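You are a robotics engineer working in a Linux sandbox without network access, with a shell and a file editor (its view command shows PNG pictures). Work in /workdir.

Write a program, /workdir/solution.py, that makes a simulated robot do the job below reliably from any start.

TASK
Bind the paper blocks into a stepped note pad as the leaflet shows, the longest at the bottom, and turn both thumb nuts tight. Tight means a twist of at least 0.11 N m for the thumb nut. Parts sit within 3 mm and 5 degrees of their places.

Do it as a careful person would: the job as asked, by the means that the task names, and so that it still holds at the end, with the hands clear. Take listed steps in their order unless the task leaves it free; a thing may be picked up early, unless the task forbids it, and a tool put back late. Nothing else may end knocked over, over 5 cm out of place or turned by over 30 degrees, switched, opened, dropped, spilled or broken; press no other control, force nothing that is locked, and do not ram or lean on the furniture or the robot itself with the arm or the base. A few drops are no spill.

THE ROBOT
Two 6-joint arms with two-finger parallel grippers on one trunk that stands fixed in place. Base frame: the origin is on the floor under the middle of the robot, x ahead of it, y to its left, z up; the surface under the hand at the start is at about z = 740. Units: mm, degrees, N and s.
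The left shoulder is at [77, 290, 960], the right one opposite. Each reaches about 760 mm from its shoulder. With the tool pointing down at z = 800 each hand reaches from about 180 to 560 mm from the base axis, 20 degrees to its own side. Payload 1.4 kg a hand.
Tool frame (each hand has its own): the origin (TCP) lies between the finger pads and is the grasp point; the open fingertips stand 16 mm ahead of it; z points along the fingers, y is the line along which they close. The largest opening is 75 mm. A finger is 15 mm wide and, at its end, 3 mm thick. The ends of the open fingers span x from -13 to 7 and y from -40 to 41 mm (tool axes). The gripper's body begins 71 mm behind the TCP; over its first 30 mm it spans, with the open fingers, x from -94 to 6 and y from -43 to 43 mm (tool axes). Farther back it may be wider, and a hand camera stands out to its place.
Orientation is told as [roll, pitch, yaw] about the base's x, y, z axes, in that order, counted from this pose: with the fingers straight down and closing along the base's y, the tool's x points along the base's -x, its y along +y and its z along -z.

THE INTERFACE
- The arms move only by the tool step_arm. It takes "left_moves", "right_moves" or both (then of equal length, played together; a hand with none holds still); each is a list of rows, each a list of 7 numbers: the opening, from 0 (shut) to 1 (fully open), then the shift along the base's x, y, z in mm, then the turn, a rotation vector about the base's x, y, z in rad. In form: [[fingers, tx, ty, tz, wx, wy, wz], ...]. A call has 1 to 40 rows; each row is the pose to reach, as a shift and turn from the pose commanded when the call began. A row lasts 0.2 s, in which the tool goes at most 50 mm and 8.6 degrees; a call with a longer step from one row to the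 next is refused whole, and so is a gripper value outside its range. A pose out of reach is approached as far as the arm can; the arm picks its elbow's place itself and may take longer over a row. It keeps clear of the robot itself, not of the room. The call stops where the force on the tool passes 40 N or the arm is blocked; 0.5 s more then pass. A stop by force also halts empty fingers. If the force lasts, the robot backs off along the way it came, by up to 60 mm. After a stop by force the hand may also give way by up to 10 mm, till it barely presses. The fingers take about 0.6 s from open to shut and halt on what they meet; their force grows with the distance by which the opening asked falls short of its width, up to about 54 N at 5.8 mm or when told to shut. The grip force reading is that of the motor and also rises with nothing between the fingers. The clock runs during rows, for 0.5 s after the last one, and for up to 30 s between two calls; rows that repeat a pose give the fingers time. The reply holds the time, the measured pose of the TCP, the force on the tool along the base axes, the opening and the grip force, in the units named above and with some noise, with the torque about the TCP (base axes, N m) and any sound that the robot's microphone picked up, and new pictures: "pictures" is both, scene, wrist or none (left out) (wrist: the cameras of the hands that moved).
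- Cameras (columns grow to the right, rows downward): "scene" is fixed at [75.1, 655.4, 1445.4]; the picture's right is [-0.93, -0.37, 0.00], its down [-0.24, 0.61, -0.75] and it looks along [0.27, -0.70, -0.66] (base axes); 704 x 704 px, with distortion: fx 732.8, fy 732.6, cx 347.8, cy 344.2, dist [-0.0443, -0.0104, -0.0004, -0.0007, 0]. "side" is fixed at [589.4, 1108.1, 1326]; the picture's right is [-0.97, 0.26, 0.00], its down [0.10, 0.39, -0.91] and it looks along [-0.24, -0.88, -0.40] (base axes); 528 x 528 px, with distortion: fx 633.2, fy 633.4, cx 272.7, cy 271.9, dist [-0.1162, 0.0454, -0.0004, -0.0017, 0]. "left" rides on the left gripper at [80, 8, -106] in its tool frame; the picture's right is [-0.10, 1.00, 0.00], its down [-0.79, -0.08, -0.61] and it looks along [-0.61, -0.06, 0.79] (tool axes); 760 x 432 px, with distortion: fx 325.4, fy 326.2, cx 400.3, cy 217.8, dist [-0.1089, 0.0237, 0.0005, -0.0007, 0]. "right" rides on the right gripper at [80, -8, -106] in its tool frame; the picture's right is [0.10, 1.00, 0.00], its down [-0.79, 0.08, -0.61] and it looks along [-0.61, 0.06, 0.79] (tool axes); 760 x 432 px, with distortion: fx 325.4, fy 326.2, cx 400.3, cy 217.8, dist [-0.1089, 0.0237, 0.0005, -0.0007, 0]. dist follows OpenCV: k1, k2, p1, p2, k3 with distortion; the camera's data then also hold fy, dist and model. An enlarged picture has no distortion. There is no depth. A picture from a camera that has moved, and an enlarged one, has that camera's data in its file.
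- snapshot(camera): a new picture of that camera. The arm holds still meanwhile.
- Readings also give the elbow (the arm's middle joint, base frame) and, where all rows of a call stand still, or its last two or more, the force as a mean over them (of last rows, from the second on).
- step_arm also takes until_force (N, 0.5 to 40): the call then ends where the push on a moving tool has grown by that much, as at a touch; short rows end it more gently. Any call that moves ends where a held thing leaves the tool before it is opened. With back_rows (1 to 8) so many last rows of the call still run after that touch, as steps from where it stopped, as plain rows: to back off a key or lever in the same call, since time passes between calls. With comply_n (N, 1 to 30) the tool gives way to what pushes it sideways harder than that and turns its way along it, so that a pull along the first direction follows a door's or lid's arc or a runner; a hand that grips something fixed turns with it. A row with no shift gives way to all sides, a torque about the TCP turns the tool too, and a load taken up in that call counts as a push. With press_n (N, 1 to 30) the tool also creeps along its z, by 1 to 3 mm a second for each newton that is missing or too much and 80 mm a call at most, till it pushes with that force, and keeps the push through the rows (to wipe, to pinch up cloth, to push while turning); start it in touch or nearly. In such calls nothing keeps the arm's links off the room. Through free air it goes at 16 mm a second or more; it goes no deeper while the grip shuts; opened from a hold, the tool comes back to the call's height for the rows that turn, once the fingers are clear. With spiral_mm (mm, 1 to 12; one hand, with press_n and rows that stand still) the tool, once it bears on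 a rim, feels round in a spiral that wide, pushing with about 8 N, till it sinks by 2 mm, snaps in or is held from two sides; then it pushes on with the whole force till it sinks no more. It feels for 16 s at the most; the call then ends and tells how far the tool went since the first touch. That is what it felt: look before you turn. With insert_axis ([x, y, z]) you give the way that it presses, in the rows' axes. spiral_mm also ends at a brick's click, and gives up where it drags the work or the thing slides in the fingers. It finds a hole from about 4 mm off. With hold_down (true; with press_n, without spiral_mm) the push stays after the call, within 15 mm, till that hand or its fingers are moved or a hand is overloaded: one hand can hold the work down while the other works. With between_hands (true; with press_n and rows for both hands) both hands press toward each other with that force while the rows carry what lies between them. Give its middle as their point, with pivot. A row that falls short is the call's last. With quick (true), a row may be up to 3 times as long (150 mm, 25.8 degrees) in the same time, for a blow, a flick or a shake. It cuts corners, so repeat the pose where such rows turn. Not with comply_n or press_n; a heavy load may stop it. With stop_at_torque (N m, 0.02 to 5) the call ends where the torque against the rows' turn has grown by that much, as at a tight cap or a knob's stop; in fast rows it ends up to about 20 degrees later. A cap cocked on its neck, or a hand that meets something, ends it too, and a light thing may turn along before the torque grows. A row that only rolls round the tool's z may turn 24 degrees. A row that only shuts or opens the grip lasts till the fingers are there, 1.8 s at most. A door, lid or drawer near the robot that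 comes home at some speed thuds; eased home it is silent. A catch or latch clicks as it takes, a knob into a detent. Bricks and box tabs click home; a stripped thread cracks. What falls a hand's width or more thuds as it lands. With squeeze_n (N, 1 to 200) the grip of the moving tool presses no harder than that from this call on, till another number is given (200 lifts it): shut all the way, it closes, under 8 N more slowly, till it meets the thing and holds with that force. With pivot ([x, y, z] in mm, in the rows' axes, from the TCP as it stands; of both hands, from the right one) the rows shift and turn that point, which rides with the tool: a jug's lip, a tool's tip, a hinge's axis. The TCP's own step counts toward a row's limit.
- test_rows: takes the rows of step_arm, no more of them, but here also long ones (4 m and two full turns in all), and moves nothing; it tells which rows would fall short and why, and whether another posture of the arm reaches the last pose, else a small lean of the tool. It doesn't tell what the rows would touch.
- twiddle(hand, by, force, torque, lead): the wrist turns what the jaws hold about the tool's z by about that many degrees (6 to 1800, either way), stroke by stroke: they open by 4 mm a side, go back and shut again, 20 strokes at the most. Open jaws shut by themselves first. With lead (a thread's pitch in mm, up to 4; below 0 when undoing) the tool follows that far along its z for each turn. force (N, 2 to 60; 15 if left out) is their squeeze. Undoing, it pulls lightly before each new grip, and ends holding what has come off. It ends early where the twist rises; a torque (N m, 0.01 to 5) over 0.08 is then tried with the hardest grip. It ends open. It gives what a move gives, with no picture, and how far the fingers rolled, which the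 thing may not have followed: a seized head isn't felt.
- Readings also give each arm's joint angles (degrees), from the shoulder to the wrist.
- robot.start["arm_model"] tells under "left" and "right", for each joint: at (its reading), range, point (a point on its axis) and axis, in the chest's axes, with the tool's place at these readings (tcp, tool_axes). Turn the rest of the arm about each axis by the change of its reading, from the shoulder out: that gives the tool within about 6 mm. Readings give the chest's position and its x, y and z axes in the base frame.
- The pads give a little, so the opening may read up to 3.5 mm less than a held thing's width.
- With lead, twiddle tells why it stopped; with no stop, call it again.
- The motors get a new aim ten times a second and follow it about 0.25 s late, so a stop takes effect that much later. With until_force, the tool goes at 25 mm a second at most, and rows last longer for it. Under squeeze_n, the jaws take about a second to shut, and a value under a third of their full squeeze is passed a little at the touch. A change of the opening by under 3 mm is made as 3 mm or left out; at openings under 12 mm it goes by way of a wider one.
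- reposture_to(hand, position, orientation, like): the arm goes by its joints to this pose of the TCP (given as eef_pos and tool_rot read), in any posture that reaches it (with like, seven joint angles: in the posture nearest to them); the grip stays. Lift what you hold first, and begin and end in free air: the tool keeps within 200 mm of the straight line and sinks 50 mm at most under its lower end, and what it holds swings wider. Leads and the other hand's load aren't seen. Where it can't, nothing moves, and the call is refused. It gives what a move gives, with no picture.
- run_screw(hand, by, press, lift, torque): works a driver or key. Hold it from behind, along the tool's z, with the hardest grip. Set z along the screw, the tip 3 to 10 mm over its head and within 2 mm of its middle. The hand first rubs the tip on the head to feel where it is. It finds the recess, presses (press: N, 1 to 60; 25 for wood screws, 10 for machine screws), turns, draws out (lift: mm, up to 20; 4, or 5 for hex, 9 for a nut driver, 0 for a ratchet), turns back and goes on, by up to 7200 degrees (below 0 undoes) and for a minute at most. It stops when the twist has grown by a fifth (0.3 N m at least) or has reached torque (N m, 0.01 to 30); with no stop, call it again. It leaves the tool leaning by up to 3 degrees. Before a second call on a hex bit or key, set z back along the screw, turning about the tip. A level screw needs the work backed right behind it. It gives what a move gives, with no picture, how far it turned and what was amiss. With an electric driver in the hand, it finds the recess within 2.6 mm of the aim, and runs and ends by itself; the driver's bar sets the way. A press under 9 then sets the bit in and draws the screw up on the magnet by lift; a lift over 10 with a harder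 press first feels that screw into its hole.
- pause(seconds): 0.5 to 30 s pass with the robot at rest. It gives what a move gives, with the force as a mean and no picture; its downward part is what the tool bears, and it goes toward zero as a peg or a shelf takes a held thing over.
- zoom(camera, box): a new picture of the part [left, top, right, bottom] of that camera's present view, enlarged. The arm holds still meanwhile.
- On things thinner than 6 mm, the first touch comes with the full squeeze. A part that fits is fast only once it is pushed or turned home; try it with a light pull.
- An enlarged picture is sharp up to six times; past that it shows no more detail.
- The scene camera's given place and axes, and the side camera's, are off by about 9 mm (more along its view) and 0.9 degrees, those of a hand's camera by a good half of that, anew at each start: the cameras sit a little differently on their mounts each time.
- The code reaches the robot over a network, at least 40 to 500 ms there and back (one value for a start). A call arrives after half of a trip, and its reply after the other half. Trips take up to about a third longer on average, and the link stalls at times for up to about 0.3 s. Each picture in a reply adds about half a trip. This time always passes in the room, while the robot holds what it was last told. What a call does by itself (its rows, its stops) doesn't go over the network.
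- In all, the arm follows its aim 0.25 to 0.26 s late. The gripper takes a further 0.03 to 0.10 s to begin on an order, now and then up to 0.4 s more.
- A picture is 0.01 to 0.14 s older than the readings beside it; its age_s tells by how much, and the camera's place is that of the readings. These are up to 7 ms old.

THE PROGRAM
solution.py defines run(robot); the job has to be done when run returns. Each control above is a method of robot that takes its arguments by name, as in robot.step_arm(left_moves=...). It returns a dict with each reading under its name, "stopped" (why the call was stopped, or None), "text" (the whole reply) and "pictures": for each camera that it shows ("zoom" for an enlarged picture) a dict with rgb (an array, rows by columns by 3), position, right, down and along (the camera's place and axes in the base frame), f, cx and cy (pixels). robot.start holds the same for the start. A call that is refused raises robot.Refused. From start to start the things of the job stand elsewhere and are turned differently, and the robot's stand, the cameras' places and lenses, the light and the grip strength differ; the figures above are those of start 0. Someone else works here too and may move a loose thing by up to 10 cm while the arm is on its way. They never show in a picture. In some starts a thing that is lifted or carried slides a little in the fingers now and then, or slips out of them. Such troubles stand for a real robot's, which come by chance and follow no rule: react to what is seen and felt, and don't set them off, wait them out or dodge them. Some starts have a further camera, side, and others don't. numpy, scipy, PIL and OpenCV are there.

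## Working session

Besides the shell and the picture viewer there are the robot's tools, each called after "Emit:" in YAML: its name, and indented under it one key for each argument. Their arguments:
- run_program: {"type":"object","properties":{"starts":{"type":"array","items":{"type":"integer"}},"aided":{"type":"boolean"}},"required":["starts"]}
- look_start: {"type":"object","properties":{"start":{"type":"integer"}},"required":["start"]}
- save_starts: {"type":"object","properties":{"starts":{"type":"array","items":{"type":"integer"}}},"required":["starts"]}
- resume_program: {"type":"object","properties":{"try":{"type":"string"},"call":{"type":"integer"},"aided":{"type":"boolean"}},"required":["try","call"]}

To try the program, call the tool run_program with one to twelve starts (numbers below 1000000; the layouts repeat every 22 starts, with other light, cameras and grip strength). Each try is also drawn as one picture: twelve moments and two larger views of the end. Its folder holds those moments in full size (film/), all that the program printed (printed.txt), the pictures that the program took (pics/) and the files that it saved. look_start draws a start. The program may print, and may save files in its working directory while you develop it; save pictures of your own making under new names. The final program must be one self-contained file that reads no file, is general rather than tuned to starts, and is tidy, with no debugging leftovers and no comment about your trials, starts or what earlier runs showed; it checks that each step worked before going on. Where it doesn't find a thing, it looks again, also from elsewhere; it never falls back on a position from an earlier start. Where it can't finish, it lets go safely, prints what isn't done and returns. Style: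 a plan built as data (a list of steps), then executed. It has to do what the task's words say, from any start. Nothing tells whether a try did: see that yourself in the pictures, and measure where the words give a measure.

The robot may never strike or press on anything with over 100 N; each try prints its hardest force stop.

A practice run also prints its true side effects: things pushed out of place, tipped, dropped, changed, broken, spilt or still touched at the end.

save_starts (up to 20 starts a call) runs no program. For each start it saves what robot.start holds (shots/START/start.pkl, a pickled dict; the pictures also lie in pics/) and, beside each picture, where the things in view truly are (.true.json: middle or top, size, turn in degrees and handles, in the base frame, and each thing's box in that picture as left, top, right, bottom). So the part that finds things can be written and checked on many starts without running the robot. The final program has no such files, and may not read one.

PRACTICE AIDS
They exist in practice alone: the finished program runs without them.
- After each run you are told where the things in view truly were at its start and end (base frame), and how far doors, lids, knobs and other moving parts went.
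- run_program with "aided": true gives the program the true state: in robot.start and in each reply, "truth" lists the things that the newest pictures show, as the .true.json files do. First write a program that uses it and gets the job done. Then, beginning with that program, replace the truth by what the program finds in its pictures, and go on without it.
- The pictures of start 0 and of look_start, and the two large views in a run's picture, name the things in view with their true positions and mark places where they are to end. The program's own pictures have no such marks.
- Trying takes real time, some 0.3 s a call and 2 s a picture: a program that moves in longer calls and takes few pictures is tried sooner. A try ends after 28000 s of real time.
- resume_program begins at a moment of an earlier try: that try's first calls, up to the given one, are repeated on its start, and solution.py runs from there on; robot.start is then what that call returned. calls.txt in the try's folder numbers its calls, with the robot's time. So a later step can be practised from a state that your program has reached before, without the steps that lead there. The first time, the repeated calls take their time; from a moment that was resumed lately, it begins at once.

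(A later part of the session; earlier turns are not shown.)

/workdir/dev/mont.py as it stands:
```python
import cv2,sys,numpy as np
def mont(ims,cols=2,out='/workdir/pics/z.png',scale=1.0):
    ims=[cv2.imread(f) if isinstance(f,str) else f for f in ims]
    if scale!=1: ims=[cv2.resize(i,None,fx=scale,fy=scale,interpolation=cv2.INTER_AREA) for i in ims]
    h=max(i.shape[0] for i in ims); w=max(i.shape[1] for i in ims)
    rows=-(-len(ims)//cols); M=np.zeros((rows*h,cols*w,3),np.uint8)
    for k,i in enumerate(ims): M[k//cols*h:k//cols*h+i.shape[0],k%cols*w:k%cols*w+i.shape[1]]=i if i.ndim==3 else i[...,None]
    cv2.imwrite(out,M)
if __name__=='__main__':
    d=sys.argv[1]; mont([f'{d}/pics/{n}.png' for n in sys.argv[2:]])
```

```bash
cd /workdir; cat src/f_search.py src/g_room.py src/h_cell.py
```

```text
# ---------------------------------------------------------------- finding parts

GRAIN, SEARCH_LEVEL, PADDED = 1.5, 14, (675, 288)
BENCH = np.stack(np.meshgrid(np.arange(TABLE_FRONT - 10, 135, GRAIN), np.arange(-460, 460, GRAIN), [SEARCH_LEVEL]), -1)[:, :, 0]


def layers(part, view):
    """Edges, dark spots and the part's colours, on a level grid over the bench: x along columns, y along rows."""
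    pixels = view.project(BENCH)
    plan = View(dict(rgb=view.sample(pixels), f=1, cx=0, cy=0), None, view.cast)
    plan.free = cv2.erode(view.shows(pixels).astype(np.uint8), np.ones((3, 3)))
    grey = cv2.GaussianBlur(np.log(plan.image.mean(2) + 10), (0, 0), 1.2)
    xx, xy, yy = (cv2.Sobel(grey, -1, 2 - k, k, scale=1 / 4) for k in range(3))
    dent = np.maximum(xx + yy - np.hypot(xx - yy, 2 * xy), 0) * plan.free
    spots = cv2.GaussianBlur(cv2.dilate(dent / (dent + 0.03), np.ones((3, 3))), (0, 0), 0.8)
    return np.array([*np.moveaxis(plan.directions(1.2), 2, 0), spots, *(plan.likeness(tint)[..., 0] for tint, _ in part.patches)])


def template(part, heading):
    """What those layers should hold about a part with this heading."""
    turn, kernel = rot(Z * rad(heading)).T, np.zeros((3 + len(part.patches), *PADDED), np.float32)
    dx, dy, _ = (part.outline[:, 3:6] @ turn).T
    terms = [(0, part.outline, 2 * (dy * dy - dx * dx)), (1, part.outline, -4 * dx * dy), (2, part.spots, 1), (3, part.around, -0.5)]
    for layer, points, weights in terms + [(3 + k, points, 1 / len(part.patches)) for k, (_, points) in enumerate(part.patches)]:
        columns, rows, _ = np.round(-points[:, :3] @ turn / GRAIN).astype(int).T
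        np.add.at(kernel[layer], (rows, columns), weights / max(len(points), 1))
    return kernel


def candidates(part, view, count):
    """The likeliest poses of a part that lies about level anywhere in the view, each with its score."""
    spectra = fft.rfft2(layers(part, view).astype(np.float32), PADDED)
    best, which, found = np.full(BENCH.shape[:2], -np.inf), 0, []
    for heading in part.headings:
        score = fft.irfft2((spectra * fft.rfft2(template(part, heading))).sum(0), PADDED)[:best.shape[0], :best.shape[1]]
        best, which = np.maximum(best, score), np.where(score > best, heading, which)
    best[(BENCH[..., 0] > LEAFLET_FOOT - 8) & (abs(BENCH[..., 1]) < LEAFLET_HALF)] = -np.inf
    for _ in range(count):
        cell = np.unravel_index(np.argmax(best), best.shape)
        found.append((best[cell], flat(BENCH[cell] - Z * part.thickness, which[cell])))
        best[norm(BENCH - BENCH[cell], axis=2) < 12] = -np.inf
    return found


def colour_seen(part, view, poses):
    """For each pose: the share of the part's top that has its colour, the share in view, and the colour around it."""
    def shares(tint, points):
        return view.sample(view.project(spread_out(poses, points)), view.likeness(tint)).mean(1)
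    like, free = np.mean([shares(*patch) for patch in part.patches], 0).T
    return like, free, shares(part.patches[0][0], part.around)[:, 0]


def fitness(part, view, poses, blur):
    """How well the part's colour and outline fit the view, at each of the poses."""
    like, free, around = colour_seen(part, view, poses)
    leaning = np.arccos(np.minimum(poses[:, 2, 2], 1))
    return like - 0.3 * free - 0.5 * around + (blur + 1) * edge_scores(view, part.outline, poses, blur) - 0.5 * leaning


def hunt(part, view, pose, shift, depth, lean):
    """Narrow in on a part from a rough pose, by drawing poses about the best ones so far."""
    sight = (view.pose - pose)[:3, 3] / (view.pose - pose)[2, 3]
    spread = spread_of((shift, shift, 0.1), (lean, lean, shift * (len(part.headings) > 1)))
    spread[:3, :3] += depth ** 2 * np.outer(sight, sight)
    middle, chance = np.zeros(6), np.random.default_rng(0)
    for blur in (3, 3, 2, 2, 1.5, 1.5, 1, 1):
        steps = chance.multivariate_normal(middle, spread, 250)
        best = steps[np.argsort(-fitness(part, view, scattered(pose, steps), blur))[:20]]
        spread = 0.25 * spread + (best - middle).T @ (best - middle) / len(best)
        middle = best[:10].mean(0)
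    return scattered(pose, middle[None])[0]


def in_sight(part, view, pose):
    """The share of the part's outline that the view shows; nothing if the part is seen at a flat angle."""
    sight = (view.pose - pose)[:3, 3]
    facing = sight @ pose[:3, 2] > 0.4 * norm(sight) and abs(sight @ view.pose[:3, 0]) < 0.62 * norm(sight)
    return facing * view.shows(view.project(apply(pose, part.outline[:, :3]))).mean()


def underside(part, inset):
    """Points over a part's underside."""
    if isinstance(part, Nut):
        return ring(np.zeros(3), NUT_RADIUS - 3 * inset, 12)[:, :3]
    return grid(*(np.linspace(low + inset, high - inset, int((high - low) / 3)) for low, high in (part.box[:2], part.box[2:4])), [0])


def floor_under(points, things, slack=np.inf):
    """The height of the highest thing at each point that is no more than slack above it."""
    heights = np.zeros(len(points))
    for pose, box in things:
        local = (points - pose[:3, 3]) @ pose[:3, :3]
        top = points[:, 2] + (box[5] - local[:, 2]) / pose[2, 2]
        inside = ((local[:, :2] > box[0:4:2]) & (local[:, :2] < box[1:4:2])).all(1) & (top < points[:, 2] + slack)
        heights = np.maximum(heights, top * inside)
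    return heights


def measure(part, views, pose, things):
    """Fit a part that rests on the things. Returns its pose and the share of its edges that were found."""
    pose, _ = fit_part(part, views, pose, spread_of(3, (part.lean / 3, part.lean / 3, 3)), (4, 3, 2, 1.5, 1))
    level = lean_of(pose) < 3
    if level:
        pose = flat(pose[:3, 3], yaw_of(pose))
    sight, lean = views[0].pose[:3, 3] - pose[:3, 3], 0.2 if level else 1.5
    base = apply(pose, underside(part, 1.5))
    gap = (base[:, 2] - floor_under(base, things, 6)).min()
    return fit_part(part, views, shifted(pose, -sight * gap / sight[2]), spread_of((2, 2, 0.1), (lean, lean, 2)))


def colour_share(part, view, pose):
    like, free, _ = np.ravel(colour_seen(part, view, pose[None]))
    return like / max(free, 0.2)


def faintest(part, view, pose):
    """How clearly the view shows the faintest of the part's features."""
    scores = []
    for edges in part.features:
        shown = view.shows(view.project(apply(pose, edges[:, :3])))
        if shown.mean() > 0.45:
            scores.append(edge_scores(view, edges[shown], pose[None], 1.5)[0])
    LOG("   sides", None, None, None, np.round(np.array(scores) * 100).astype(int))
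    return min(scores, default=0)


# ---------------------------------------------------------------- room for the hand

TIP = np.array([5.2, 0, 16])            # the fingertips' lowest corner when the tool leans forward
HAND_CORNERS = corners((-94, 6, -56, 56, -101, -60))
TIP_POINTS = np.array([np.array(a) + (np.array(b) - a) * part for part in (0, 0.1, 0.2, 0.35, 0.55, 0.75, 1) for a, b in (
    ((5.2, 0, 16), (5, 0, -12)), ((5.2, 3, 16), (5, 8.5, -12)), ((0, 0, 16), (-10, 0, -12)), ((0, 3, 16), (-10, 7, -12)),
    ((-5.7, 0, 16), (-28, 0, -10)), ((-5.7, 3, 16), (-28, 4, -10)))])
TILTS = range(0, 49, 3)
LEAST_BEND = 24


def gripping(corner, tilt):
    """The tool's pose that puts the fingertips' lowest corner at the origin of this frame."""
    return corner @ tool((0, 0, 0), 0, tilt) @ frame(origin=-TIP)


def open_for(width):
    return min(width + 12, 75)


def pokes(points, things, side, above):
    """Whether a point comes within these margins of a thing, given as (pose, box)."""
    for pose, box in things:
        local = (points - pose[:3, 3]) @ pose[:3, :3]
        if ((local > np.subtract(box[0::2], side)) & (local < np.add(box[1::2], (side, side, above)))).all(1).any():
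            return True
    return False


def has_room(hand, pose, openings, things, margin=1.5):
    """Whether the fingers, at these openings, the gripper and its camera are clear of the things and the room."""
    tips = apply(pose, np.vstack([finger(TIP_POINTS, opening, way) for opening in openings for way in (1, -1)]))
    body, camera = apply(pose, HAND_CORNERS), apply(pose, hand.mount[None, :3, 3])
    everything = np.vstack([tips, body, camera + (15, -20, 0)])
    if (everything[:, 0] - LEAFLET_FOOT - everything[:, 2] * np.tan(LEAFLET_LEAN) > -15).any():
        return False
    if tips[:, 2].min() < margin - 1.3 or camera[0, 2] < 28 or everything[:, 1].min() < WALL:
        return False
    return not (pokes(tips, things, margin, margin - 1.3) or pokes(body, things, 5, 5) or pokes(camera, things, 25, 22))


def can_close(hand, pose, width, things, margin=1.5):
    """Whether the hand can come down to this pose and close on this width."""
    openings = np.linspace(width, open_for(width), 3)
    return all(has_room(hand, shifted(pose, Z * lift), openings, things, margin) for lift in (0, 8))


def elbow_bend(hand, poses):
    """The least bend of the elbow at these poses; 0 where one is out of reach or near a joint's limit or the deck."""
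    angles, least = hand.rest, 180
    for pose in poses:
        angles, miss = hand.solve(pose, angles, margin=4)
        if miss > 0.5 or not hand.clears_deck(angles):
            return 0
        least = min(least, angles[2])
    return least


def choose_grip(hands, part, pose, targets, things):
    """The best way to take a part from a pose to the targets, or None.

    Returns the hand, the tool's pose in the part's frame, the width held and the turn to give the targets.
    """
    grips = part.grips()
    options = sorted((grip[0] + tilt + 3 * max(tilt - 36, 12 - tilt, 0), tilt, k) for k, grip in enumerate(grips) for tilt in TILTS)
    best, lowest = None, np.inf
    for cost, tilt, k in options:
        if cost >= lowest:
            break
        _, corner, width, turns = grips[k]
        grip = gripping(corner, tilt)
        if not can_close(hands[0], pose @ grip, width, things):
            continue
        for hand in hands:
            taking = elbow_bend(hand, [pose @ grip, shifted(pose @ grip, Z * 45)])
            for turn in [flat((0, 0, 0), yaw) for yaw in turns if taking > LEAST_BEND]:
                goals = [target @ turn @ grip for target in targets]
                placing = elbow_bend(hand, goals) * has_room(hand, shifted(goals[0], Z * 5), [width], [])
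                total = cost + max(60 - placing, 0) + 0.5 * max(50 - taking, 0) + 2 * (hand.way * pose[1, 3] < 0)
                if placing > LEAST_BEND and total < lowest:
                    best, lowest = (hand, grip, width, turn), total
    return best


def lies_on(other, part):
    """Whether some of another part lies over this one or touches it."""
    points = apply(inv(part.pose) @ other.pose, underside(other, 0))
    return pokes(points[points[:, 2] > -2], [(np.eye(4), part.box)], 1, 40)


def free_places(part, others, near):
    """Poses in which a part would lie level and clear of the posts and the other parts, the nearest first."""
    spots, base = grid(np.arange(-160, 61, 10), np.arange(-280, 281, 20), [0]), underside(part, 0)
    clear = grid(*(np.linspace(low - 16, high + 16, 16) for low, high in (part.box[:2], part.box[2:4])), [0])
    for spot in spots[np.argsort(norm(spots[:, :2] - near, axis=1))]:
        heights = floor_under(base + spot, FIXTURES)
        bearing = base[heights > heights.max() - 0.2, :2]
        if (bearing.min(0) < -6).all() and (bearing.max(0) > 6).all() and not floor_under(clear + spot, others + PAD).any():
            yield flat(spot + Z * heights.max())


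# ---------------------------------------------------------------- moving about and looking

CLEAR_HEIGHT = 85           # a hand whose TCP is this high passes over the posts and all else
TINTED = 0.17               # the least share of a part's top that shows its colour, even in the hand's shadow
SURVEY_HEIGHT = 270
SURVEY = [(-130, -150), (30, -150), (30, 150), (-130, 150)]
MORE_SPOTS = [(-50, -210), (-50, -330), (-50, 0), (-50, 230), (-150, -280), (-150, 0), (-150, 280), (50, -290), (50, 0), (50, 290)]


def viewpoint(hand, spot, height, heading, tilt):
    """Tool pose whose camera, at this height, sees the spot clear of the fingers."""
    sight, pose = rot(Z * rad(heading)) @ (np.tan(rad(tilt + 19)), 0, -1), tool((0, 0, 0), heading, tilt)
    return shifted(pose, spot - sight * (height - spot[2]) - apply(pose, hand.mount[:3, 3]))


class Cell:
    """The two hands, the jig and the parts on it."""

    def __init__(self, robot):
        self.robot, self.busy = robot, None
        self.hands = [Hand(robot, name) for name in ("left", "right")]
        self.plates, self.nuts = [Plate(*row) for row in PLATES], [Nut(), Nut()]
        self.parts = self.plates + self.nuts

    def things(self, *but):
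        return [(part.pose, part.box) for part in self.parts if part not in but and part.pose is not None]

    def park(self, hand):
        self.busy = hand
        self.travel(hand, hand.to_job @ tool((250, 20 + 320 * hand.way, 970)))
        self.busy = None

    def travel(self, hand, goal, **options):
        """Go to a pose over the top of everything, with the other hand out of the way."""
        if self.busy not in (None, hand):
            self.park(self.busy)
        self.busy, pose = hand, hand.pose
        start, end = (shifted(p, Z * max(CLEAR_HEIGHT - p[2, 3], DECK_TOP + 15 - TABLE_HEIGHT - (p @ hand.mount)[2, 3], 0))
                      for p in (pose, goal))
        rise, drop = ([high] if low[2, 3] < high[2, 3] else [] for low, high in ((pose, start), (goal, end)))
        hand.move(*rise, *hand.waypoints(start, end), *drop, goal, **options)

    def viewpoints(self, spot, height, hands, turn=0):
        """The hands and poses from which a spot can be seen, the best first."""
        options = []
        for hand in hands:
            toward = hand.heading_to(spot)
            for heading in (0, toward / 2, toward):
                for tilt in (0, 12, 24, 36):
                    pose = viewpoint(hand, spot, height, heading + turn, tilt)
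                    if pose[2, 3] > 70 and has_room(hand, pose, [75], []) and elbow_bend(hand, [pose]) > 45:
                        options.append((tilt + 0.4 * abs(heading) + 0.3 * abs(toward) + 3 * (hand is not self.busy), hand, pose))
        return [option[1:] for option in sorted(options, key=lambda option: option[0])]

    def look(self, hand, rough=False):
        """A picture from where the hand is, placed in the job frame; None if the jig is not made out in it."""
        shot = hand.snapshot()
        for rough in (False, True)[rough:]:
            (view,), share = hand.locate([shot], self.things(), rough)
            if share > FOUND:
                return view
            LOG("look failed", None, [view], None, hand.name, rough, share)
        return None

    def calibrate(self, hand):
        """Let a hand find its fingers, against the light leaflet, and then the jig. Returns whether it did."""
        spots = sorted(SURVEY, key=lambda spot: spot[0] - hand.way * spot[1])
        for _, pose in [found for spot in spots for found in self.viewpoints(np.r_[spot, 0], SURVEY_HEIGHT, [hand])[:1]][:3]:
            self.travel(hand, tool(pose[:3, 3], yaw_of(pose), 36), grip=75)
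            if hand.find_fingers():
                hand.move(pose)
                view = self.look(hand, rough=True)
                if view:
                    hand.find_cast(view)
                    return True
        return False

    def find_jig(self):
        """Find the jig and keep the hands that can work on it."""
        hands, shots = {hand.name: hand for hand in self.hands}, self.robot.start["pictures"]
        for _ in range(2):
            for hand in hands.values():
                hand.to_job = flat((0, 0, -TABLE_HEIGHT))
            views = [hands[name].view_of(shot) if name in hands else View(shot, shifted(camera_pose(shot), -Z * TABLE_HEIGHT))
                     for name, shot in shots.items()]
            for jig in guess_jig(views):
                for hand in hands.values():
                    self.park(hand)
                    hand.to_job = inv(shifted(jig, Z * TABLE_HEIGHT))
                able = [hand for hand in hands.values() if self.calibrate(hand)]
                if able:
                    self.hands = able
                    return
            shots = {name: self.robot.snapshot(camera=name)["pictures"][name] for name in shots}
        raise Trouble("the binding jig is not to be seen")

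    def identify(self, part, hand, view, pose, known=False):
        """Look closely for a part about this pose and note where it is. Returns whether it is there."""
        pose = hunt(part, view, pose, 2, *((2, part.lean / 4) if known else (8, part.lean)))
        tinted = TINTED if known else 2 * TINTED
        if in_sight(part, view, pose) < 0.4 or colour_share(part, view, pose) < tinted:
            return False
        views = [view] + ([hand.close_up(view, apply(pose, corners(part.box)))] if part.smooth else [])
        others = [other for other in self.parts if other is not part and other.name == part.name and other.pose is not None]
        fits = [measure(part, views, pose @ flat((0, 0, 0), yaw), FIXTURES + self.things(part, *others)) for yaw in part.ways]
        pose, share = max(fits, key=lambda fit: fit[1])
        colour, marks = colour_share(part, view, pose), faintest(part, views[-1], pose)
        twin = any(norm((other.pose - pose)[:2, 3]) < 10 for other in others)
        found = share > 0.52 and colour > tinted and marks > 0.05 and not twin
        LOG("identify", part, views, pose, found, "share", share, "col", colour, "marks", marks, pose[:3, 3], yaw_of(pose), lean_of(pose))
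        if found:
            part.pose = pose
        return found

    def search(self, wanted, last_seen=None):
        """Look the bench over, from more and more sides, till the wanted parts are seen."""
        spots = [(spot, SURVEY_HEIGHT, 0) for spot in SURVEY] + [(spot, 230, 0) for spot in MORE_SPOTS]
        spots += [(spot, 230, turn) for turn in (35, -35) for spot in SURVEY + MORE_SPOTS]
        if last_seen is not None:
            spots = [(last_seen[:2], SURVEY_HEIGHT, 0)] + sorted(spots, key=lambda s: norm(s[0] - last_seen[:2]) + 9 * abs(s[2]) - 3 * s[1])
        for part in wanted:
            part.pose = None
        for spot, height, turn in spots:
            for hand, pose in self.viewpoints(np.r_[spot, 0], height, self.hands, turn)[:1]:
                self.travel(hand, pose, grip=75)
                view = self.look(hand)
                for part in [part for part in wanted if view and part.pose is None]:
                    for score, guess in candidates(part, view, 4):
                        if score > 1.5 and in_sight(part, view, guess) > 0.7 and self.identify(part, hand, view, guess):
                            break
            if all(part.pose is not None for part in wanted):
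                return
        raise Trouble("not to be seen: " + ", ".join(part.name for part in wanted if part.pose is None))

    def find_parts(self):
        self.search([part for part in self.parts if part.pose is None])
```

```bash
cd /workdir; cat src/i_job.py; cat dev/dv.py dev/build.py solution.py
```

```text
# ---------------------------------------------------------------- the job

ASIDE = (-120, 0)           # where things are put that are in the way
PITCH_PER_DEGREE, RUN_SQUEEZE, FIRM_SQUEEZE = 0.8 / 360, 15, 45


class Job(Cell):
    level = BOARD[5]        # the top of the stack
    last_seen = None        # where the part in work was last known to be

    def take(self, part, hand, grip, width):
        """Pick a part up with this hold on it. Returns whether it did; if not, where it lies is noted anew."""
        planned = part.pose
        self.travel(hand, shifted(planned @ grip, Z * 40), grip=open_for(width))
        view = self.look(hand)
        if not (view and self.identify(part, hand, view, planned, known=True)):
            self.search([part], planned[:3, 3])
            return False
        goal = part.pose @ grip
        if not can_close(hand, goal, width, FIXTURES + self.things(part), 0.7):
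            return False
        hand.move(hand.nose_up(shifted(goal, Z * 16), TIP, 1.8))
        hand.glide(TIP, apply(goal, TIP) + Z * 6, step=1.2)
        for _ in range(3):
            hand.glide(TIP, apply(part.pose @ grip, TIP), step=1.2)
            view = self.look(hand) or hand.view_of(hand.snapshot())
            pose, share = fit_part(part, [view], part.pose, spread_of((1.5, 1.5, 0.3), (0.3, 0.3, 1.5)))
            miss = apply(inv(pose) @ view.pose @ inv(hand.mount), TIP) - apply(grip, TIP)
            LOG("  down", part, [view], pose, share, miss, colour_share(part, view, pose))
            if share < 0.45 or colour_share(part, view, pose) < TINTED:
                self.search([part], planned[:3, 3])
                return False
            part.pose = pose
            if (abs(miss) < (3, 2.5, 1.2)).all():
                break
        else:
            return False
        hold = inv(hand.pose) @ part.pose
        hand.fingers(0, squeeze_n=part.squeeze)
        hand.part, hand.hold, hand.width, self.last_seen = part, hold, width, part.pose[:3, 3]
        hand.hold[1, 3], part.pose = 0, None
        LOG("grip", part, None, None, hand.name, hand.opening, 180 - lean_of(grip), apply(grip, TIP))
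        if not hand.holds():
            hand.let_go()
            self.search([part], planned[:3, 3])
            return False
        hand.move(shifted(hand.pose, Z * 30))
        return True

    def fetch(self, part, targets, hands):
        """Get a part into a hand that can bring it to the targets. Returns the hand and the turn to give the targets."""
        for _ in range(7):
            if part.pose is None:
                self.search([part], self.last_seen)
            loose = [other for other in self.parts if other is not part and not other.mounted and other.pose is not None]
            over = [other for other in loose if lies_on(other, part) and other.pose[2, 3] > part.pose[2, 3] - 8]
            way = None if over else choose_grip(hands, part, part.pose, targets, FIXTURES + self.things(part))
            if way is None:
                near = [other for other in loose if norm((other.pose - part.pose)[:2, 3]) < 110]
                self.clear_way(part, targets, hands, over + sorted(near, key=lambda other: other.box[1]), bool(over))
            elif self.take(part, *way[:3]):
                return way[0], way[3]
        raise Trouble(f"the {part.name} cannot be picked up")

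    def clear_way(self, part, targets, hands, near, covered):
        """Move what hinders the taking of a part, or else that part to where it is easier to take."""
        for other in near:
            if covered or choose_grip(hands, part, part.pose, targets, FIXTURES + self.things(part, other)):
                if self.set_aside(other):
                    return
        if covered or not self.set_aside(part, lambda place: choose_grip(hands, part, place, targets, FIXTURES + self.things(part))):
            raise Trouble(f"there is no way to take the {part.name}")

    def set_aside(self, part, suits=lambda place: True):
        """Move a part to a free place that suits. Returns whether there is one in reach."""
        places = islice(free_places(part, self.things(), ASIDE), 0, 40, 5)
        for place in places:
            if choose_grip(self.hands, part, part.pose, [place], FIXTURES + self.things(part)) and suits(place):
                LOG("aside", part, None, None, place[:3, 3])
                hand, turn = self.fetch(part, [place], self.hands)
                self.put_down(hand, place @ turn)
                return True
        return False

    def put_down(self, hand, place):
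        """Lay what the hand holds down at this place."""
        part = hand.part
        self.travel(hand, shifted(place, Z * 20) @ inv(hand.hold))
        self.inspect(hand, strict=False)
        goal = place @ inv(hand.hold)
        tips = apply(goal, np.vstack([finger(TIP_POINTS[:6], opening, way) for opening in (hand.width, 70) for way in (1, -1)]))
        lift = max((floor_under(tips, FIXTURES) - tips[:, 2]).max() + 1, 0.3)
        hand.move(shifted(goal, Z * (lift + 6)))
        hand.glide(TIP, apply(goal, TIP) + Z * lift, step=1.2, dive=0.3, free=False)
        hand.let_go()
        part.pose = place

    def inspect(self, hand, strict=True):
        """See where the hand is and how its part sits in it. Returns the part's pose."""
        part, shot, pose = hand.part, hand.snapshot(), hand.pose @ hand.hold
        close = hand.enlarge(hand.view_of(shot), apply(pose, corners((-30, 12, -30, 30, 0, 4)) + part.holes), 25)
        views, share = hand.locate([shot, close], self.things() + [(pose, part.box)])
        tool_pose, fits = views[0].pose @ inv(hand.mount), []
        for slack in (5, 14):
            fits.append(fit_held(part, views, tool_pose, hand.hold, slack))
            if fits[-1][1] > 0.7:
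                break
        pose, seen = max(fits, key=lambda fit: fit[1])
        LOG("inspect", part, views, pose, share, seen, "slip", offset(inv(tool_pose @ hand.hold) @ pose, np.eye(4)),
            "at", np.r_[apply(pose, part.holes), rotvec(pose[:3, :3])])
        if seen > 0.55:
            hand.hold = inv(hand.pose) @ pose
        elif strict:
            raise Trouble(f"the {part.name} is not made out between the fingers")
        return pose

    def lower_onto_posts(self, hand, seat, depth):
        """Lower the held part, in line with its seat, till the posts' tips are this deep in its holes."""
        part = hand.part
        spot = apply(seat, part.holes) * (1, 1, 0)

        def goal(height):
            return shifted(seat, Z * (height - seat[2, 3])) @ inv(hand.hold)

        def glide(height, **options):
            hand.glide(apply(hand.hold, part.holes), spot + Z * (POST_TOP + height), **options)

        self.travel(hand, goal(POST_TOP + 14))
        self.inspect(hand)
        for _ in range(6):
            if not has_room(hand, goal(POST_TOP), [hand.width], []):
                break
            hand.move(hand.nose_up(goal(POST_TOP + 13), apply(hand.hold, part.holes), 1.8))
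            glide(7, step=1.2)
            self.inspect(hand)
            glide(2.5)
            glide(-depth - 3, free=False)
            off = apply(self.inspect(hand), part.holes) - spot
            if off[2] < POST_TOP - depth and norm(off[:2]) < 3:
                return
        raise Trouble(f"the {part.name} does not go onto the posts")

    def seated(self, part, seat, hand):
        """Look whether a plate lies on the stack with the posts through its holes."""
        view = self.look(hand) or hand.view_of(hand.snapshot())
        views = [view, hand.close_up(view, apply(seat, corners((-30, 12, -30, 30, 0, 4)) + part.holes), 25)]
        pose, _ = fit_part(part, views, seat, spread_of((1.5, 1.5, 0.2), (0.2, 0.2, 1.5)), (4, 3, 2, 1.5, 1))
        pose, share = fit_part(part, views, pose, spread_of(1.5, 1.5))
        off, colour = offset(pose, seat), colour_share(part, view, pose)
        LOG("seated", part, views, pose, share, colour, off)
        return share > 0.55 and colour > TINTED and (abs(off) < (2.5, 3, 1.8, *rad((3, 3, 4)))).all()

    def view_pad(self):
        """Bring a hand to where it sees the posts."""
        for hand, pose in self.viewpoints(np.array([POST_X - 15, 0, self.level]), 190, self.hands)[:1]:
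            self.travel(hand, pose, grip=75)
            return hand
        raise Trouble("no hand can look at the posts")

    def thread(self, part):
        """Put a plate over the posts and down on the stack."""
        seat = flat(np.array([POST_X, 0, self.level]) - part.holes)
        if part.pose is not None or not self.seated(part, seat, self.view_pad()):
            hand, turn = self.fetch(part, [seat, shifted(seat, Z * (POST_TOP + 12 - self.level))], self.hands)
            self.lower_onto_posts(hand, seat @ turn, 2.2)
            lift = max(1.5 - apply(inv(hand.hold), TIP)[2], 0.5)
            if self.level + lift < apply(hand.pose @ hand.hold, part.holes)[2] - 1.5:
                hand.move(shifted(seat @ turn, Z * lift) @ inv(hand.hold), step=3, free=False)
            hand.let_go()
            if not self.seated(part, seat, hand):
                raise Trouble(f"the {part.name} does not lie flat on the stack")
        part.pose, part.mounted = seat, True
        self.level += part.thickness

    def stroke_plan(self, post):
        """The hand, its hold on a nut on this post, and the headings between which it can swing."""
        plans = []
        for hand in self.hands:
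            middle = hand.heading_to(post)
            for tilt in range(24, 49, 3):
                grip = gripping(NUT_CORNER, tilt)
                for half in (55, 47, 40, 30, 20):
                    poses = [flat(post, middle + part * half) @ grip for part in (-1, 0, 1)]
                    if elbow_bend(hand, poses) > 45 and all(has_room(hand, pose, [28], FIXTURES[:-2]) for pose in poses):
                        plans.append((tilt + max(tilt - 39, 0) - half, hand, grip, (middle + half, middle - half)))
                        break
        if not plans:
            raise Trouble("no hand can turn the nut")
        return min(plans, key=lambda plan: plan[0])[1:]

    def nut_on_post(self, nut, post, hand):
        """Look for the nut on its post. Returns its height over the bar, or None."""
        view = self.look(hand) or hand.view_of(hand.snapshot())
        views = [view, hand.close_up(view, post + corners((-12, 12, -12, 12, 0, 22)))]
        fits = [fit_part(nut, views, flat(post + Z * height), spread_of((0.7, 0.7, 2), 0.3)) for height in (0, 2, 4, 6)]
        pose, share = max(fits, key=lambda fit: fit[1])
        off = pose[:3, 3] - post
        LOG("nut", nut, views, pose, share, colour_share(nut, view, pose), off)
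        if share < 0.55 or norm(off[:2]) > 3:
            return None
        nut.pose = pose
        return off[2]

    def start_nut(self, nut, post):
        """Set a nut on a post and give it its first turn."""
        hand, _, ends = self.stroke_plan(post)
        first, last = np.mean(ends) + 12, np.mean(ends) - 25
        hand, turn = self.fetch(nut, [flat(post, first), flat(post, last), flat(post + Z * 20, first)], [hand])
        hand.hold = hand.hold @ inv(turn)
        self.lower_onto_posts(hand, flat(post, first), 0.7)
        hand.swing(inv(hand.hold), post * (1, 1, 0) + Z * (POST_TOP - 3), last, free=False)
        hand.let_go(30)

    def strokes(self, nut, post):
        """Bring a hand round the nut on a post. Returns functions that tell the nut's height and give it one stroke."""
        hand, grip, (first, last) = self.stroke_plan(post)
        middle = flat(post, (first + last) / 2) @ grip

        def height():
            found = self.nut_on_post(nut, post, hand)
            if found is None:
                nut.pose, nut.mounted, self.last_seen = None, False, post
                raise Trouble("the thumb nut is not on its post")
            return found

        def stroke(squeeze, torque):
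            """Returns the angle turned, and whether the twist grew by this torque."""
            centre = np.r_[post[:2], nut.pose[2, 3]]
            hand.swing(grip, centre, first)
            hand.fingers(0, squeeze_n=squeeze)
            gripped = abs(hand.opening - 2 * NUT_RADIUS) < 3
            stopped = gripped and hand.swing(grip, centre, last, free=False, stop_at_torque=torque)
            turned = first - yaw_of(hand.pose @ inv(grip))
            LOG("stroke", None, None, None, squeeze, torque, hand.opening, turned, hand.reply[hand.name + "_torque"][2],
                apply(hand.pose @ inv(grip), np.zeros(3)) - centre, bool(stopped), hand)
            hand.fingers(open_for(2 * NUT_RADIUS))
            if not gripped or stopped and "torque" not in stopped:
                raise Trouble(stopped or "the fingers miss the thumb nut")
            nut.pose[2, 3] = max(centre[2] - PITCH_PER_DEGREE * turned, post[2])
            return turned, bool(stopped)

        self.travel(hand, shifted(middle, Z * 35), grip=open_for(2 * NUT_RADIUS))
        above = height()
        hand.move(shifted(middle, Z * (above + 17)))
        hand.move(shifted(middle, Z * height()))
        return height, stroke

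    def screw_down(self, nut, side):
        """Start a nut on its post and run it down, with a light grip, till it meets the bar."""
        post = np.array([POST_X, side * POST_Y, self.level])
        if not nut.mounted and (nut.pose is not None or self.nut_on_post(nut, post, self.view_pad()) is None):
            self.start_nut(nut, post)
        nut.mounted = True
        height, stroke = self.strokes(nut, post)
        heights = [height()]
        while heights[-1] > 1:
            if len(heights) > 3 and heights[-1] > heights[-4] - 1:
                raise Trouble("the thumb nut does not run down its post")
            turned = 0
            while turned < min(1, heights[-1] - 0.3) / PITCH_PER_DEGREE:
                turned += max(stroke(RUN_SQUEEZE, 0.4)[0], 30)
            heights.append(height())

    def tighten(self, nut, side):
        """Turn a nut with a firm grip till it resists, and on till the fingers slip round it."""
        height, stroke = self.strokes(nut, np.array([POST_X, side * POST_Y, self.level]))
        for _ in range(12):
            if stroke(FIRM_SQUEEZE, 0.2)[1]:
                break
        for torque in (0.2, 0.2, 0.45, 0.45, 0.2, 0.13):
            stroke(FIRM_SQUEEZE, torque)
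        height()

    def recover(self):
        """After a mishap: lay down whatever is held, and rise."""
        for hand in self.hands:
            if hand.part and hand.holds():
                for place in islice(free_places(hand.part, self.things(), hand.pose[:2, 3] - (60, 0)), 40):
                    place = place @ flat((0, 0, 0), 0 if isinstance(hand.part, Plate) else yaw_of(hand.pose @ hand.hold))
                    if elbow_bend(hand, [place @ inv(hand.hold)]) > LEAST_BEND:
                        self.put_down(hand, place)
                        break
            if hand.part:
                self.last_seen = hand.pose[:3, 3]
                hand.let_go()

    def finish(self):
        for hand in self.hands:
            self.park(hand)


def make_plan(job):
    """The steps of the job: what each is called, what does it, and with what."""
    plan = [("find the jig", job.find_jig, ()), ("find the parts", job.find_parts, ())]
    plan += [(f"put the {plate.name} on the posts", job.thread, (plate,)) for plate in job.plates]
    nuts = list(zip(("left", "right"), job.nuts, (1, -1)))
    plan += [(f"screw the {name} thumb nut down", job.screw_down, (nut, side)) for name, nut, side in nuts]
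    plan += [(f"tighten the {name} thumb nut", job.tighten, (nut, side)) for name, nut, side in nuts[::-1] + nuts[1:]]
    return plan + [("take the hands clear", job.finish, ())]


def execute(job, plan):
    for index, (name, action, arguments) in enumerate(plan):
        STEP_HOOK(job, index, name)
        for _ in range(4):
            try:
                action(*arguments)
                break
            except (Trouble, job.robot.Refused) as trouble:
                print(f"could not {name}: {trouble}")
                job.recover()
        else:
            print("not done:", "; ".join(step[0] for step in plan[index:]))
            job.finish()
            return
    print("done")


def run(robot):
    job = Job(robot)
    execute(job, make_plan(job))
import sys,os,time,pickle,json,glob
sys.path.insert(0,'/workdir/dev')
from sol import *
from mont import mont
np.set_printoptions(precision=2,suppress=True,linewidth=170)
def show(e): return np.r_[e[:3],np.degrees(e[3:])]
def truth(st):
    th={}
    for f in glob.glob(f'/workdir/shots/{st%22}/pics/*.true.json'):
        for t in json.load(open(f))['things']: th[(t['name'],tuple(t['centre']))]=t
    return list(th.values())
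def truejob(st):
    b=([t for t in truth(st) if t['name']=='back board']+[dict(centre=(543,10) if st%22==10 else (493,-90),yaw=-90)])[0]
    return flat((*b['centre'][:2],740),b['yaw']+90)
def draw(view,edges,pose=np.eye(4),sc=1,im=None,col=(0,255,0),mask=False):
    if im is None:
        im=(255*(view.rgb[...,::-1]/255.)**.75).astype(np.uint8)
        if mask: im[view.free==0,2]=90
        im=cv2.resize(im,None,fx=sc,fy=sc,interpolation=cv2.INTER_CUBIC)
    p=view.project(apply(pose,edges[:,:3])); ok=view.shows(p)
    for q in p[ok]:
        x,y=np.round((q+.5)*sc-.5).astype(int); im[y:y+1+(sc>1),x:x+1+(sc>1)]=col
    return im
NAMES=[('purple paper block',134,3),('blue paper block',126,3),('teal paper block',118,3),('green paper block',110,3),('yellow paper block',102,3),('orange paper block',94,3),('red paper block',86,3),('pink paper block',78,3),('front cover',70,2),('binding bar',22,5)]
def trueparts(st):
    J=inv(truejob(st)); out=[]
    for n,l,t,*r in PLATES:
        p=Plate(n,l,t,*r); T=([x for x in truth(st) if x['name']==n]+[None])[0]
        if T is None: continue
        p.pose=J@flat((*T['centre'][:2],754 if l>30 else max(740.85,T['centre'][2]-2.5)),T['yaw']+90); out.append(p)
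    return out
def calib(robot,st):
    job=truejob(st); L,R=Hand(robot,'left',job),Hand(robot,'right',job)
    for h,s in ((R,-1),(L,1)):
        h.go(tool((-100,s*120,170),0,10)); sh=h.snapshot()
        f=h.find_fingers(sh); v,share=h.locate([sh],rough=True)
        h.go(tool((-60,s*60,110),-s*20,25)); v,share2=h.locate([h.snapshot()]); print(h.name,'fingers %.2f jig %.2f %.2f'%(f,share,share2))
        h.go(tool((-100,s*120,170),0,10),tool((-200,s*270,200)))
    return L,R
def keep(name,*objs):
    rb=[o.robot for o in objs if hasattr(o,'robot')]
    for o in objs:
        if hasattr(o,'robot'): o.robot=None; o.reply=None
    pickle.dump(objs,open(name,'wb'))
    for o in objs:
        if hasattr(o,'robot'): o.robot=rb[0]
class Rec:
    """records replies (without pixels) for offline replay"""
    def __init__(s,robot):
        s.n=0; s.robot=robot; s.start=robot.start; s.Refused=robot.Refused; s.f=open('rec.pkl','wb'); pickle.dump(robot.start,s.f)
    def __getattr__(s,name):
        def call(**k):
            s.n+=1
            try: r=getattr(s.robot,name)(**k)
            except s.Refused as e:
                pickle.dump((name,k,str(e)),s.f); s.f.flush(); raise
            q=dict(r); q['pictures']={c:{**p,'rgb':int(p['rgb'][::7,::7].sum())} for c,p in r.get('pictures',{}).items()}
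            pickle.dump((name,k,q),s.f); s.f.flush(); return r
        return call
class End(Exception): pass
class Replay:
    class Refused(Exception): pass
    def __init__(s,d):
        s.d=d=sorted(glob.glob(f'/workdir/runs/{d}*'),key=len)[0]; f=open(d+'/rec.pkl','rb'); s.start=pickle.load(f); s.log=[]; s.i=0; s.n=0
        try:
            while 1: s.log.append(pickle.load(f))
        except EOFError: pass
        s.files=[x for x in sorted(glob.glob(d+'/pics/*.png'),key=lambda x:int(os.path.basename(x).split('_')[0])) if not os.path.basename(x).startswith('000_')]
        s.map={}; k=0
        for i,(n,a,r) in enumerate(s.log):
            if isinstance(r,dict):
                for c in r['pictures']:
                    while k<len(s.files) and not s.files[k].endswith('_'+c+'.png'): k+=1
                    if k<len(s.files): s.map[i,c]=s.files[k]; k+=1
    def get(s,i):
        n,a,r=s.log[i]; r=dict(r); r['pictures']={c:{**p,'rgb':cv2.imread(s.map[i,c])[...,::-1].copy()} for c,p in r['pictures'].items()}
        for c,p in r['pictures'].items(): assert int(p['rgb'][::7,::7].sum())==s.log[i][2]['pictures'][c]['rgb']
        return r
    def __getattr__(s,name):
        def call(**k):
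            if s.i>=len(s.log) or s.log[s.i][0]!=name: raise End(f'{s.i}: {name}')
            s.i+=1
            if isinstance(s.log[s.i-1][2],str): raise s.Refused(s.log[s.i-1][2])
            return s.get(s.i-1)
        return call
import sol
NPIC=[0]
def LOG(tag,part=None,views=None,pose=None,*a):
    f=lambda x:(np.array2string(show(x) if x.shape==(6,) else x,precision=1,suppress_small=True) if isinstance(x,np.ndarray) else '%.2f'%x if isinstance(x,(float,np.floating)) else str(x))
    n=''
    if views is not None and SAVE[0]:
        NPIC[0]+=1; n='#%d'%NPIC[0]; os.makedirs('dbg',exist_ok=True)
        ims=[draw(v,part.edges(apply(inv(pose),v.pose[:3,3])),pose) if pose is not None else v.rgb[...,::-1] for v in views]
        mont(ims,cols=len(ims),out='dbg/%03d.jpg'%NPIC[0])
    line=' '.join([tag,n,part.name[:6] if part else '']+[f(x) for x in a])
    if QUIET[0]: open('log.txt','a').write(line+'\n')
    else: print(line)
SAVE=[True]; QUIET=[True]
sol.LOG=LOG
def startno(): return int(os.getcwd().split('start')[-1].split('_')[0])
def dump(job,name):
    rb=job.robot; job.robot=None; rs=[h.reply for h in job.hands]
    for h in job.hands: h.robot=None; h.reply=None
    pickle.dump(job,open(name,'wb')); job.robot=rb
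    for h,r in zip(job.hands,rs): h.robot=rb; h.reply=r
def load(name,robot):
    job=pickle.load(open(name,'rb')); job.robot=robot
    for h in job.hands: h.robot=robot
    for p,row in zip(job.plates,PLATES): p.__init__(*row)
    return job
def shot_of(f):
    d=json.load(open(f[:-4]+'.json')); d['rgb']=cv2.imread(f)[...,::-1].copy(); return d
def saveview(v,name):
    pickle.dump(dict(rgb=v.rgb,pose=v.pose,f=v.focal[0],fy=v.focal[1],cx=v.centre[0],cy=v.centre[1],dist=v.dist,free=v.free),open(name,'wb'))
def loadview(name):
    d=pickle.load(open(name,'rb')); v=View(d,d['pose']); v.free=d['free']; return v

class Stop(Exception): pass
HOOK=dict(stop=None)
def STEP_HOOK(job,index,name):
    index+=HOOK.get('first',0)
    LOG('== %d %s  call %d t %.0f'%(index,name,getattr(job.robot,'n',0),time.time()-T0)); dump(job,'job%02d.pkl'%index)
    if HOOK['stop']==index: raise Stop()
sol.STEP_HOOK=STEP_HOOK; T0=time.time()
def print_(*a):
    print(*a); LOG('!!',None,None,None,*a); HOOK['n']=HOOK.get('n',0)+1
    if HOOK['n']>=HOOK.get('most',99): raise Stop()
sol.print=print_

def pack(v): return dict(png=cv2.imencode('.jpg',v.rgb,[1,97])[1],pose=v.pose.copy(),f=v.focal[0],fy=v.focal[1],cx=v.centre[0],cy=v.centre[1],dist=v.dist,free=np.packbits(v.free),cast=v.cast)
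def unpack(d):
    v=View(dict(d,rgb=cv2.imdecode(d['png'],1)),d['pose'],d['cast']); v.free=np.unpackbits(d['free'])[:v.free.size].reshape(v.free.shape); return v
_LOG=LOG
def LOG(tag,part=None,views=None,pose=None,*a):
    if tag=='stroke':
        hand=a[-1]; a=a[:-1]
        if a[0]>20 and 'truth' in hand.robot.start:
            tr=hand.robot.snapshot(camera=hand.name).get('truth'); tr=tr.get('things',[]) if isinstance(tr,dict) else tr
            a+=([(t['centre'][1:],t['yaw']) for t in tr or [] if t['name']=='thumb nut'],)
    _LOG(tag,part,views,pose,*a)
    if views is not None and KEEP[0]:
        with open(KEEP[0],'ab') as f: pickle.dump((NPIC[0],tag.strip(),part and part.name,[pack(v) for v in views],pose,a),f)
KEEP=['views.pkl']; sol.LOG=LOG
def records(run):
    out=[]
    for d in sorted(glob.glob(f'/workdir/runs/{run}*')):
        if not os.path.exists(d+'/views.pkl'): continue
        f=open(d+'/views.pkl','rb')
        try:
            while 1: out.append((os.path.basename(d),)+pickle.load(f))
        except EOFError: pass
    return out
def part_named(n): return Nut() if n=='thumb nut' else Plate(*[r for r in PLATES if r[0]==n][0])

def resume(robot,run,index,stop=None,most=99):
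    d=glob.glob(f'/workdir/runs/{run}*')[0]; rb=Rec(robot); job=load(d+'/job%02d.pkl'%index,rb)
    HOOK.update(first=index,stop=stop,most=most)
    try: execute(job,make_plan(job)[index:])
    except Stop: pass
if 'runs' not in os.getcwd() or 1:
    try:
        if not os.getcwd().startswith('/workdir/dev'): open('sol_used.py','w').write(open('/workdir/dev/sol.py').read())
    except OSError: pass
import glob,sys
src=''.join(open(f).read() for f in sorted(glob.glob('/workdir/src/[a-z]_*.py')))
open('/workdir/dev/sol.py','w').write(src)
if len(sys.argv)>1: open('/workdir/solution.py','w').write(src)
import sys; sys.path.insert(0,'/workdir/dev')
from dv import *
def run(robot):
    HOOK.update(stop=None,most=6)
    try: sol.run(Rec(robot))
    except Stop: pass
```

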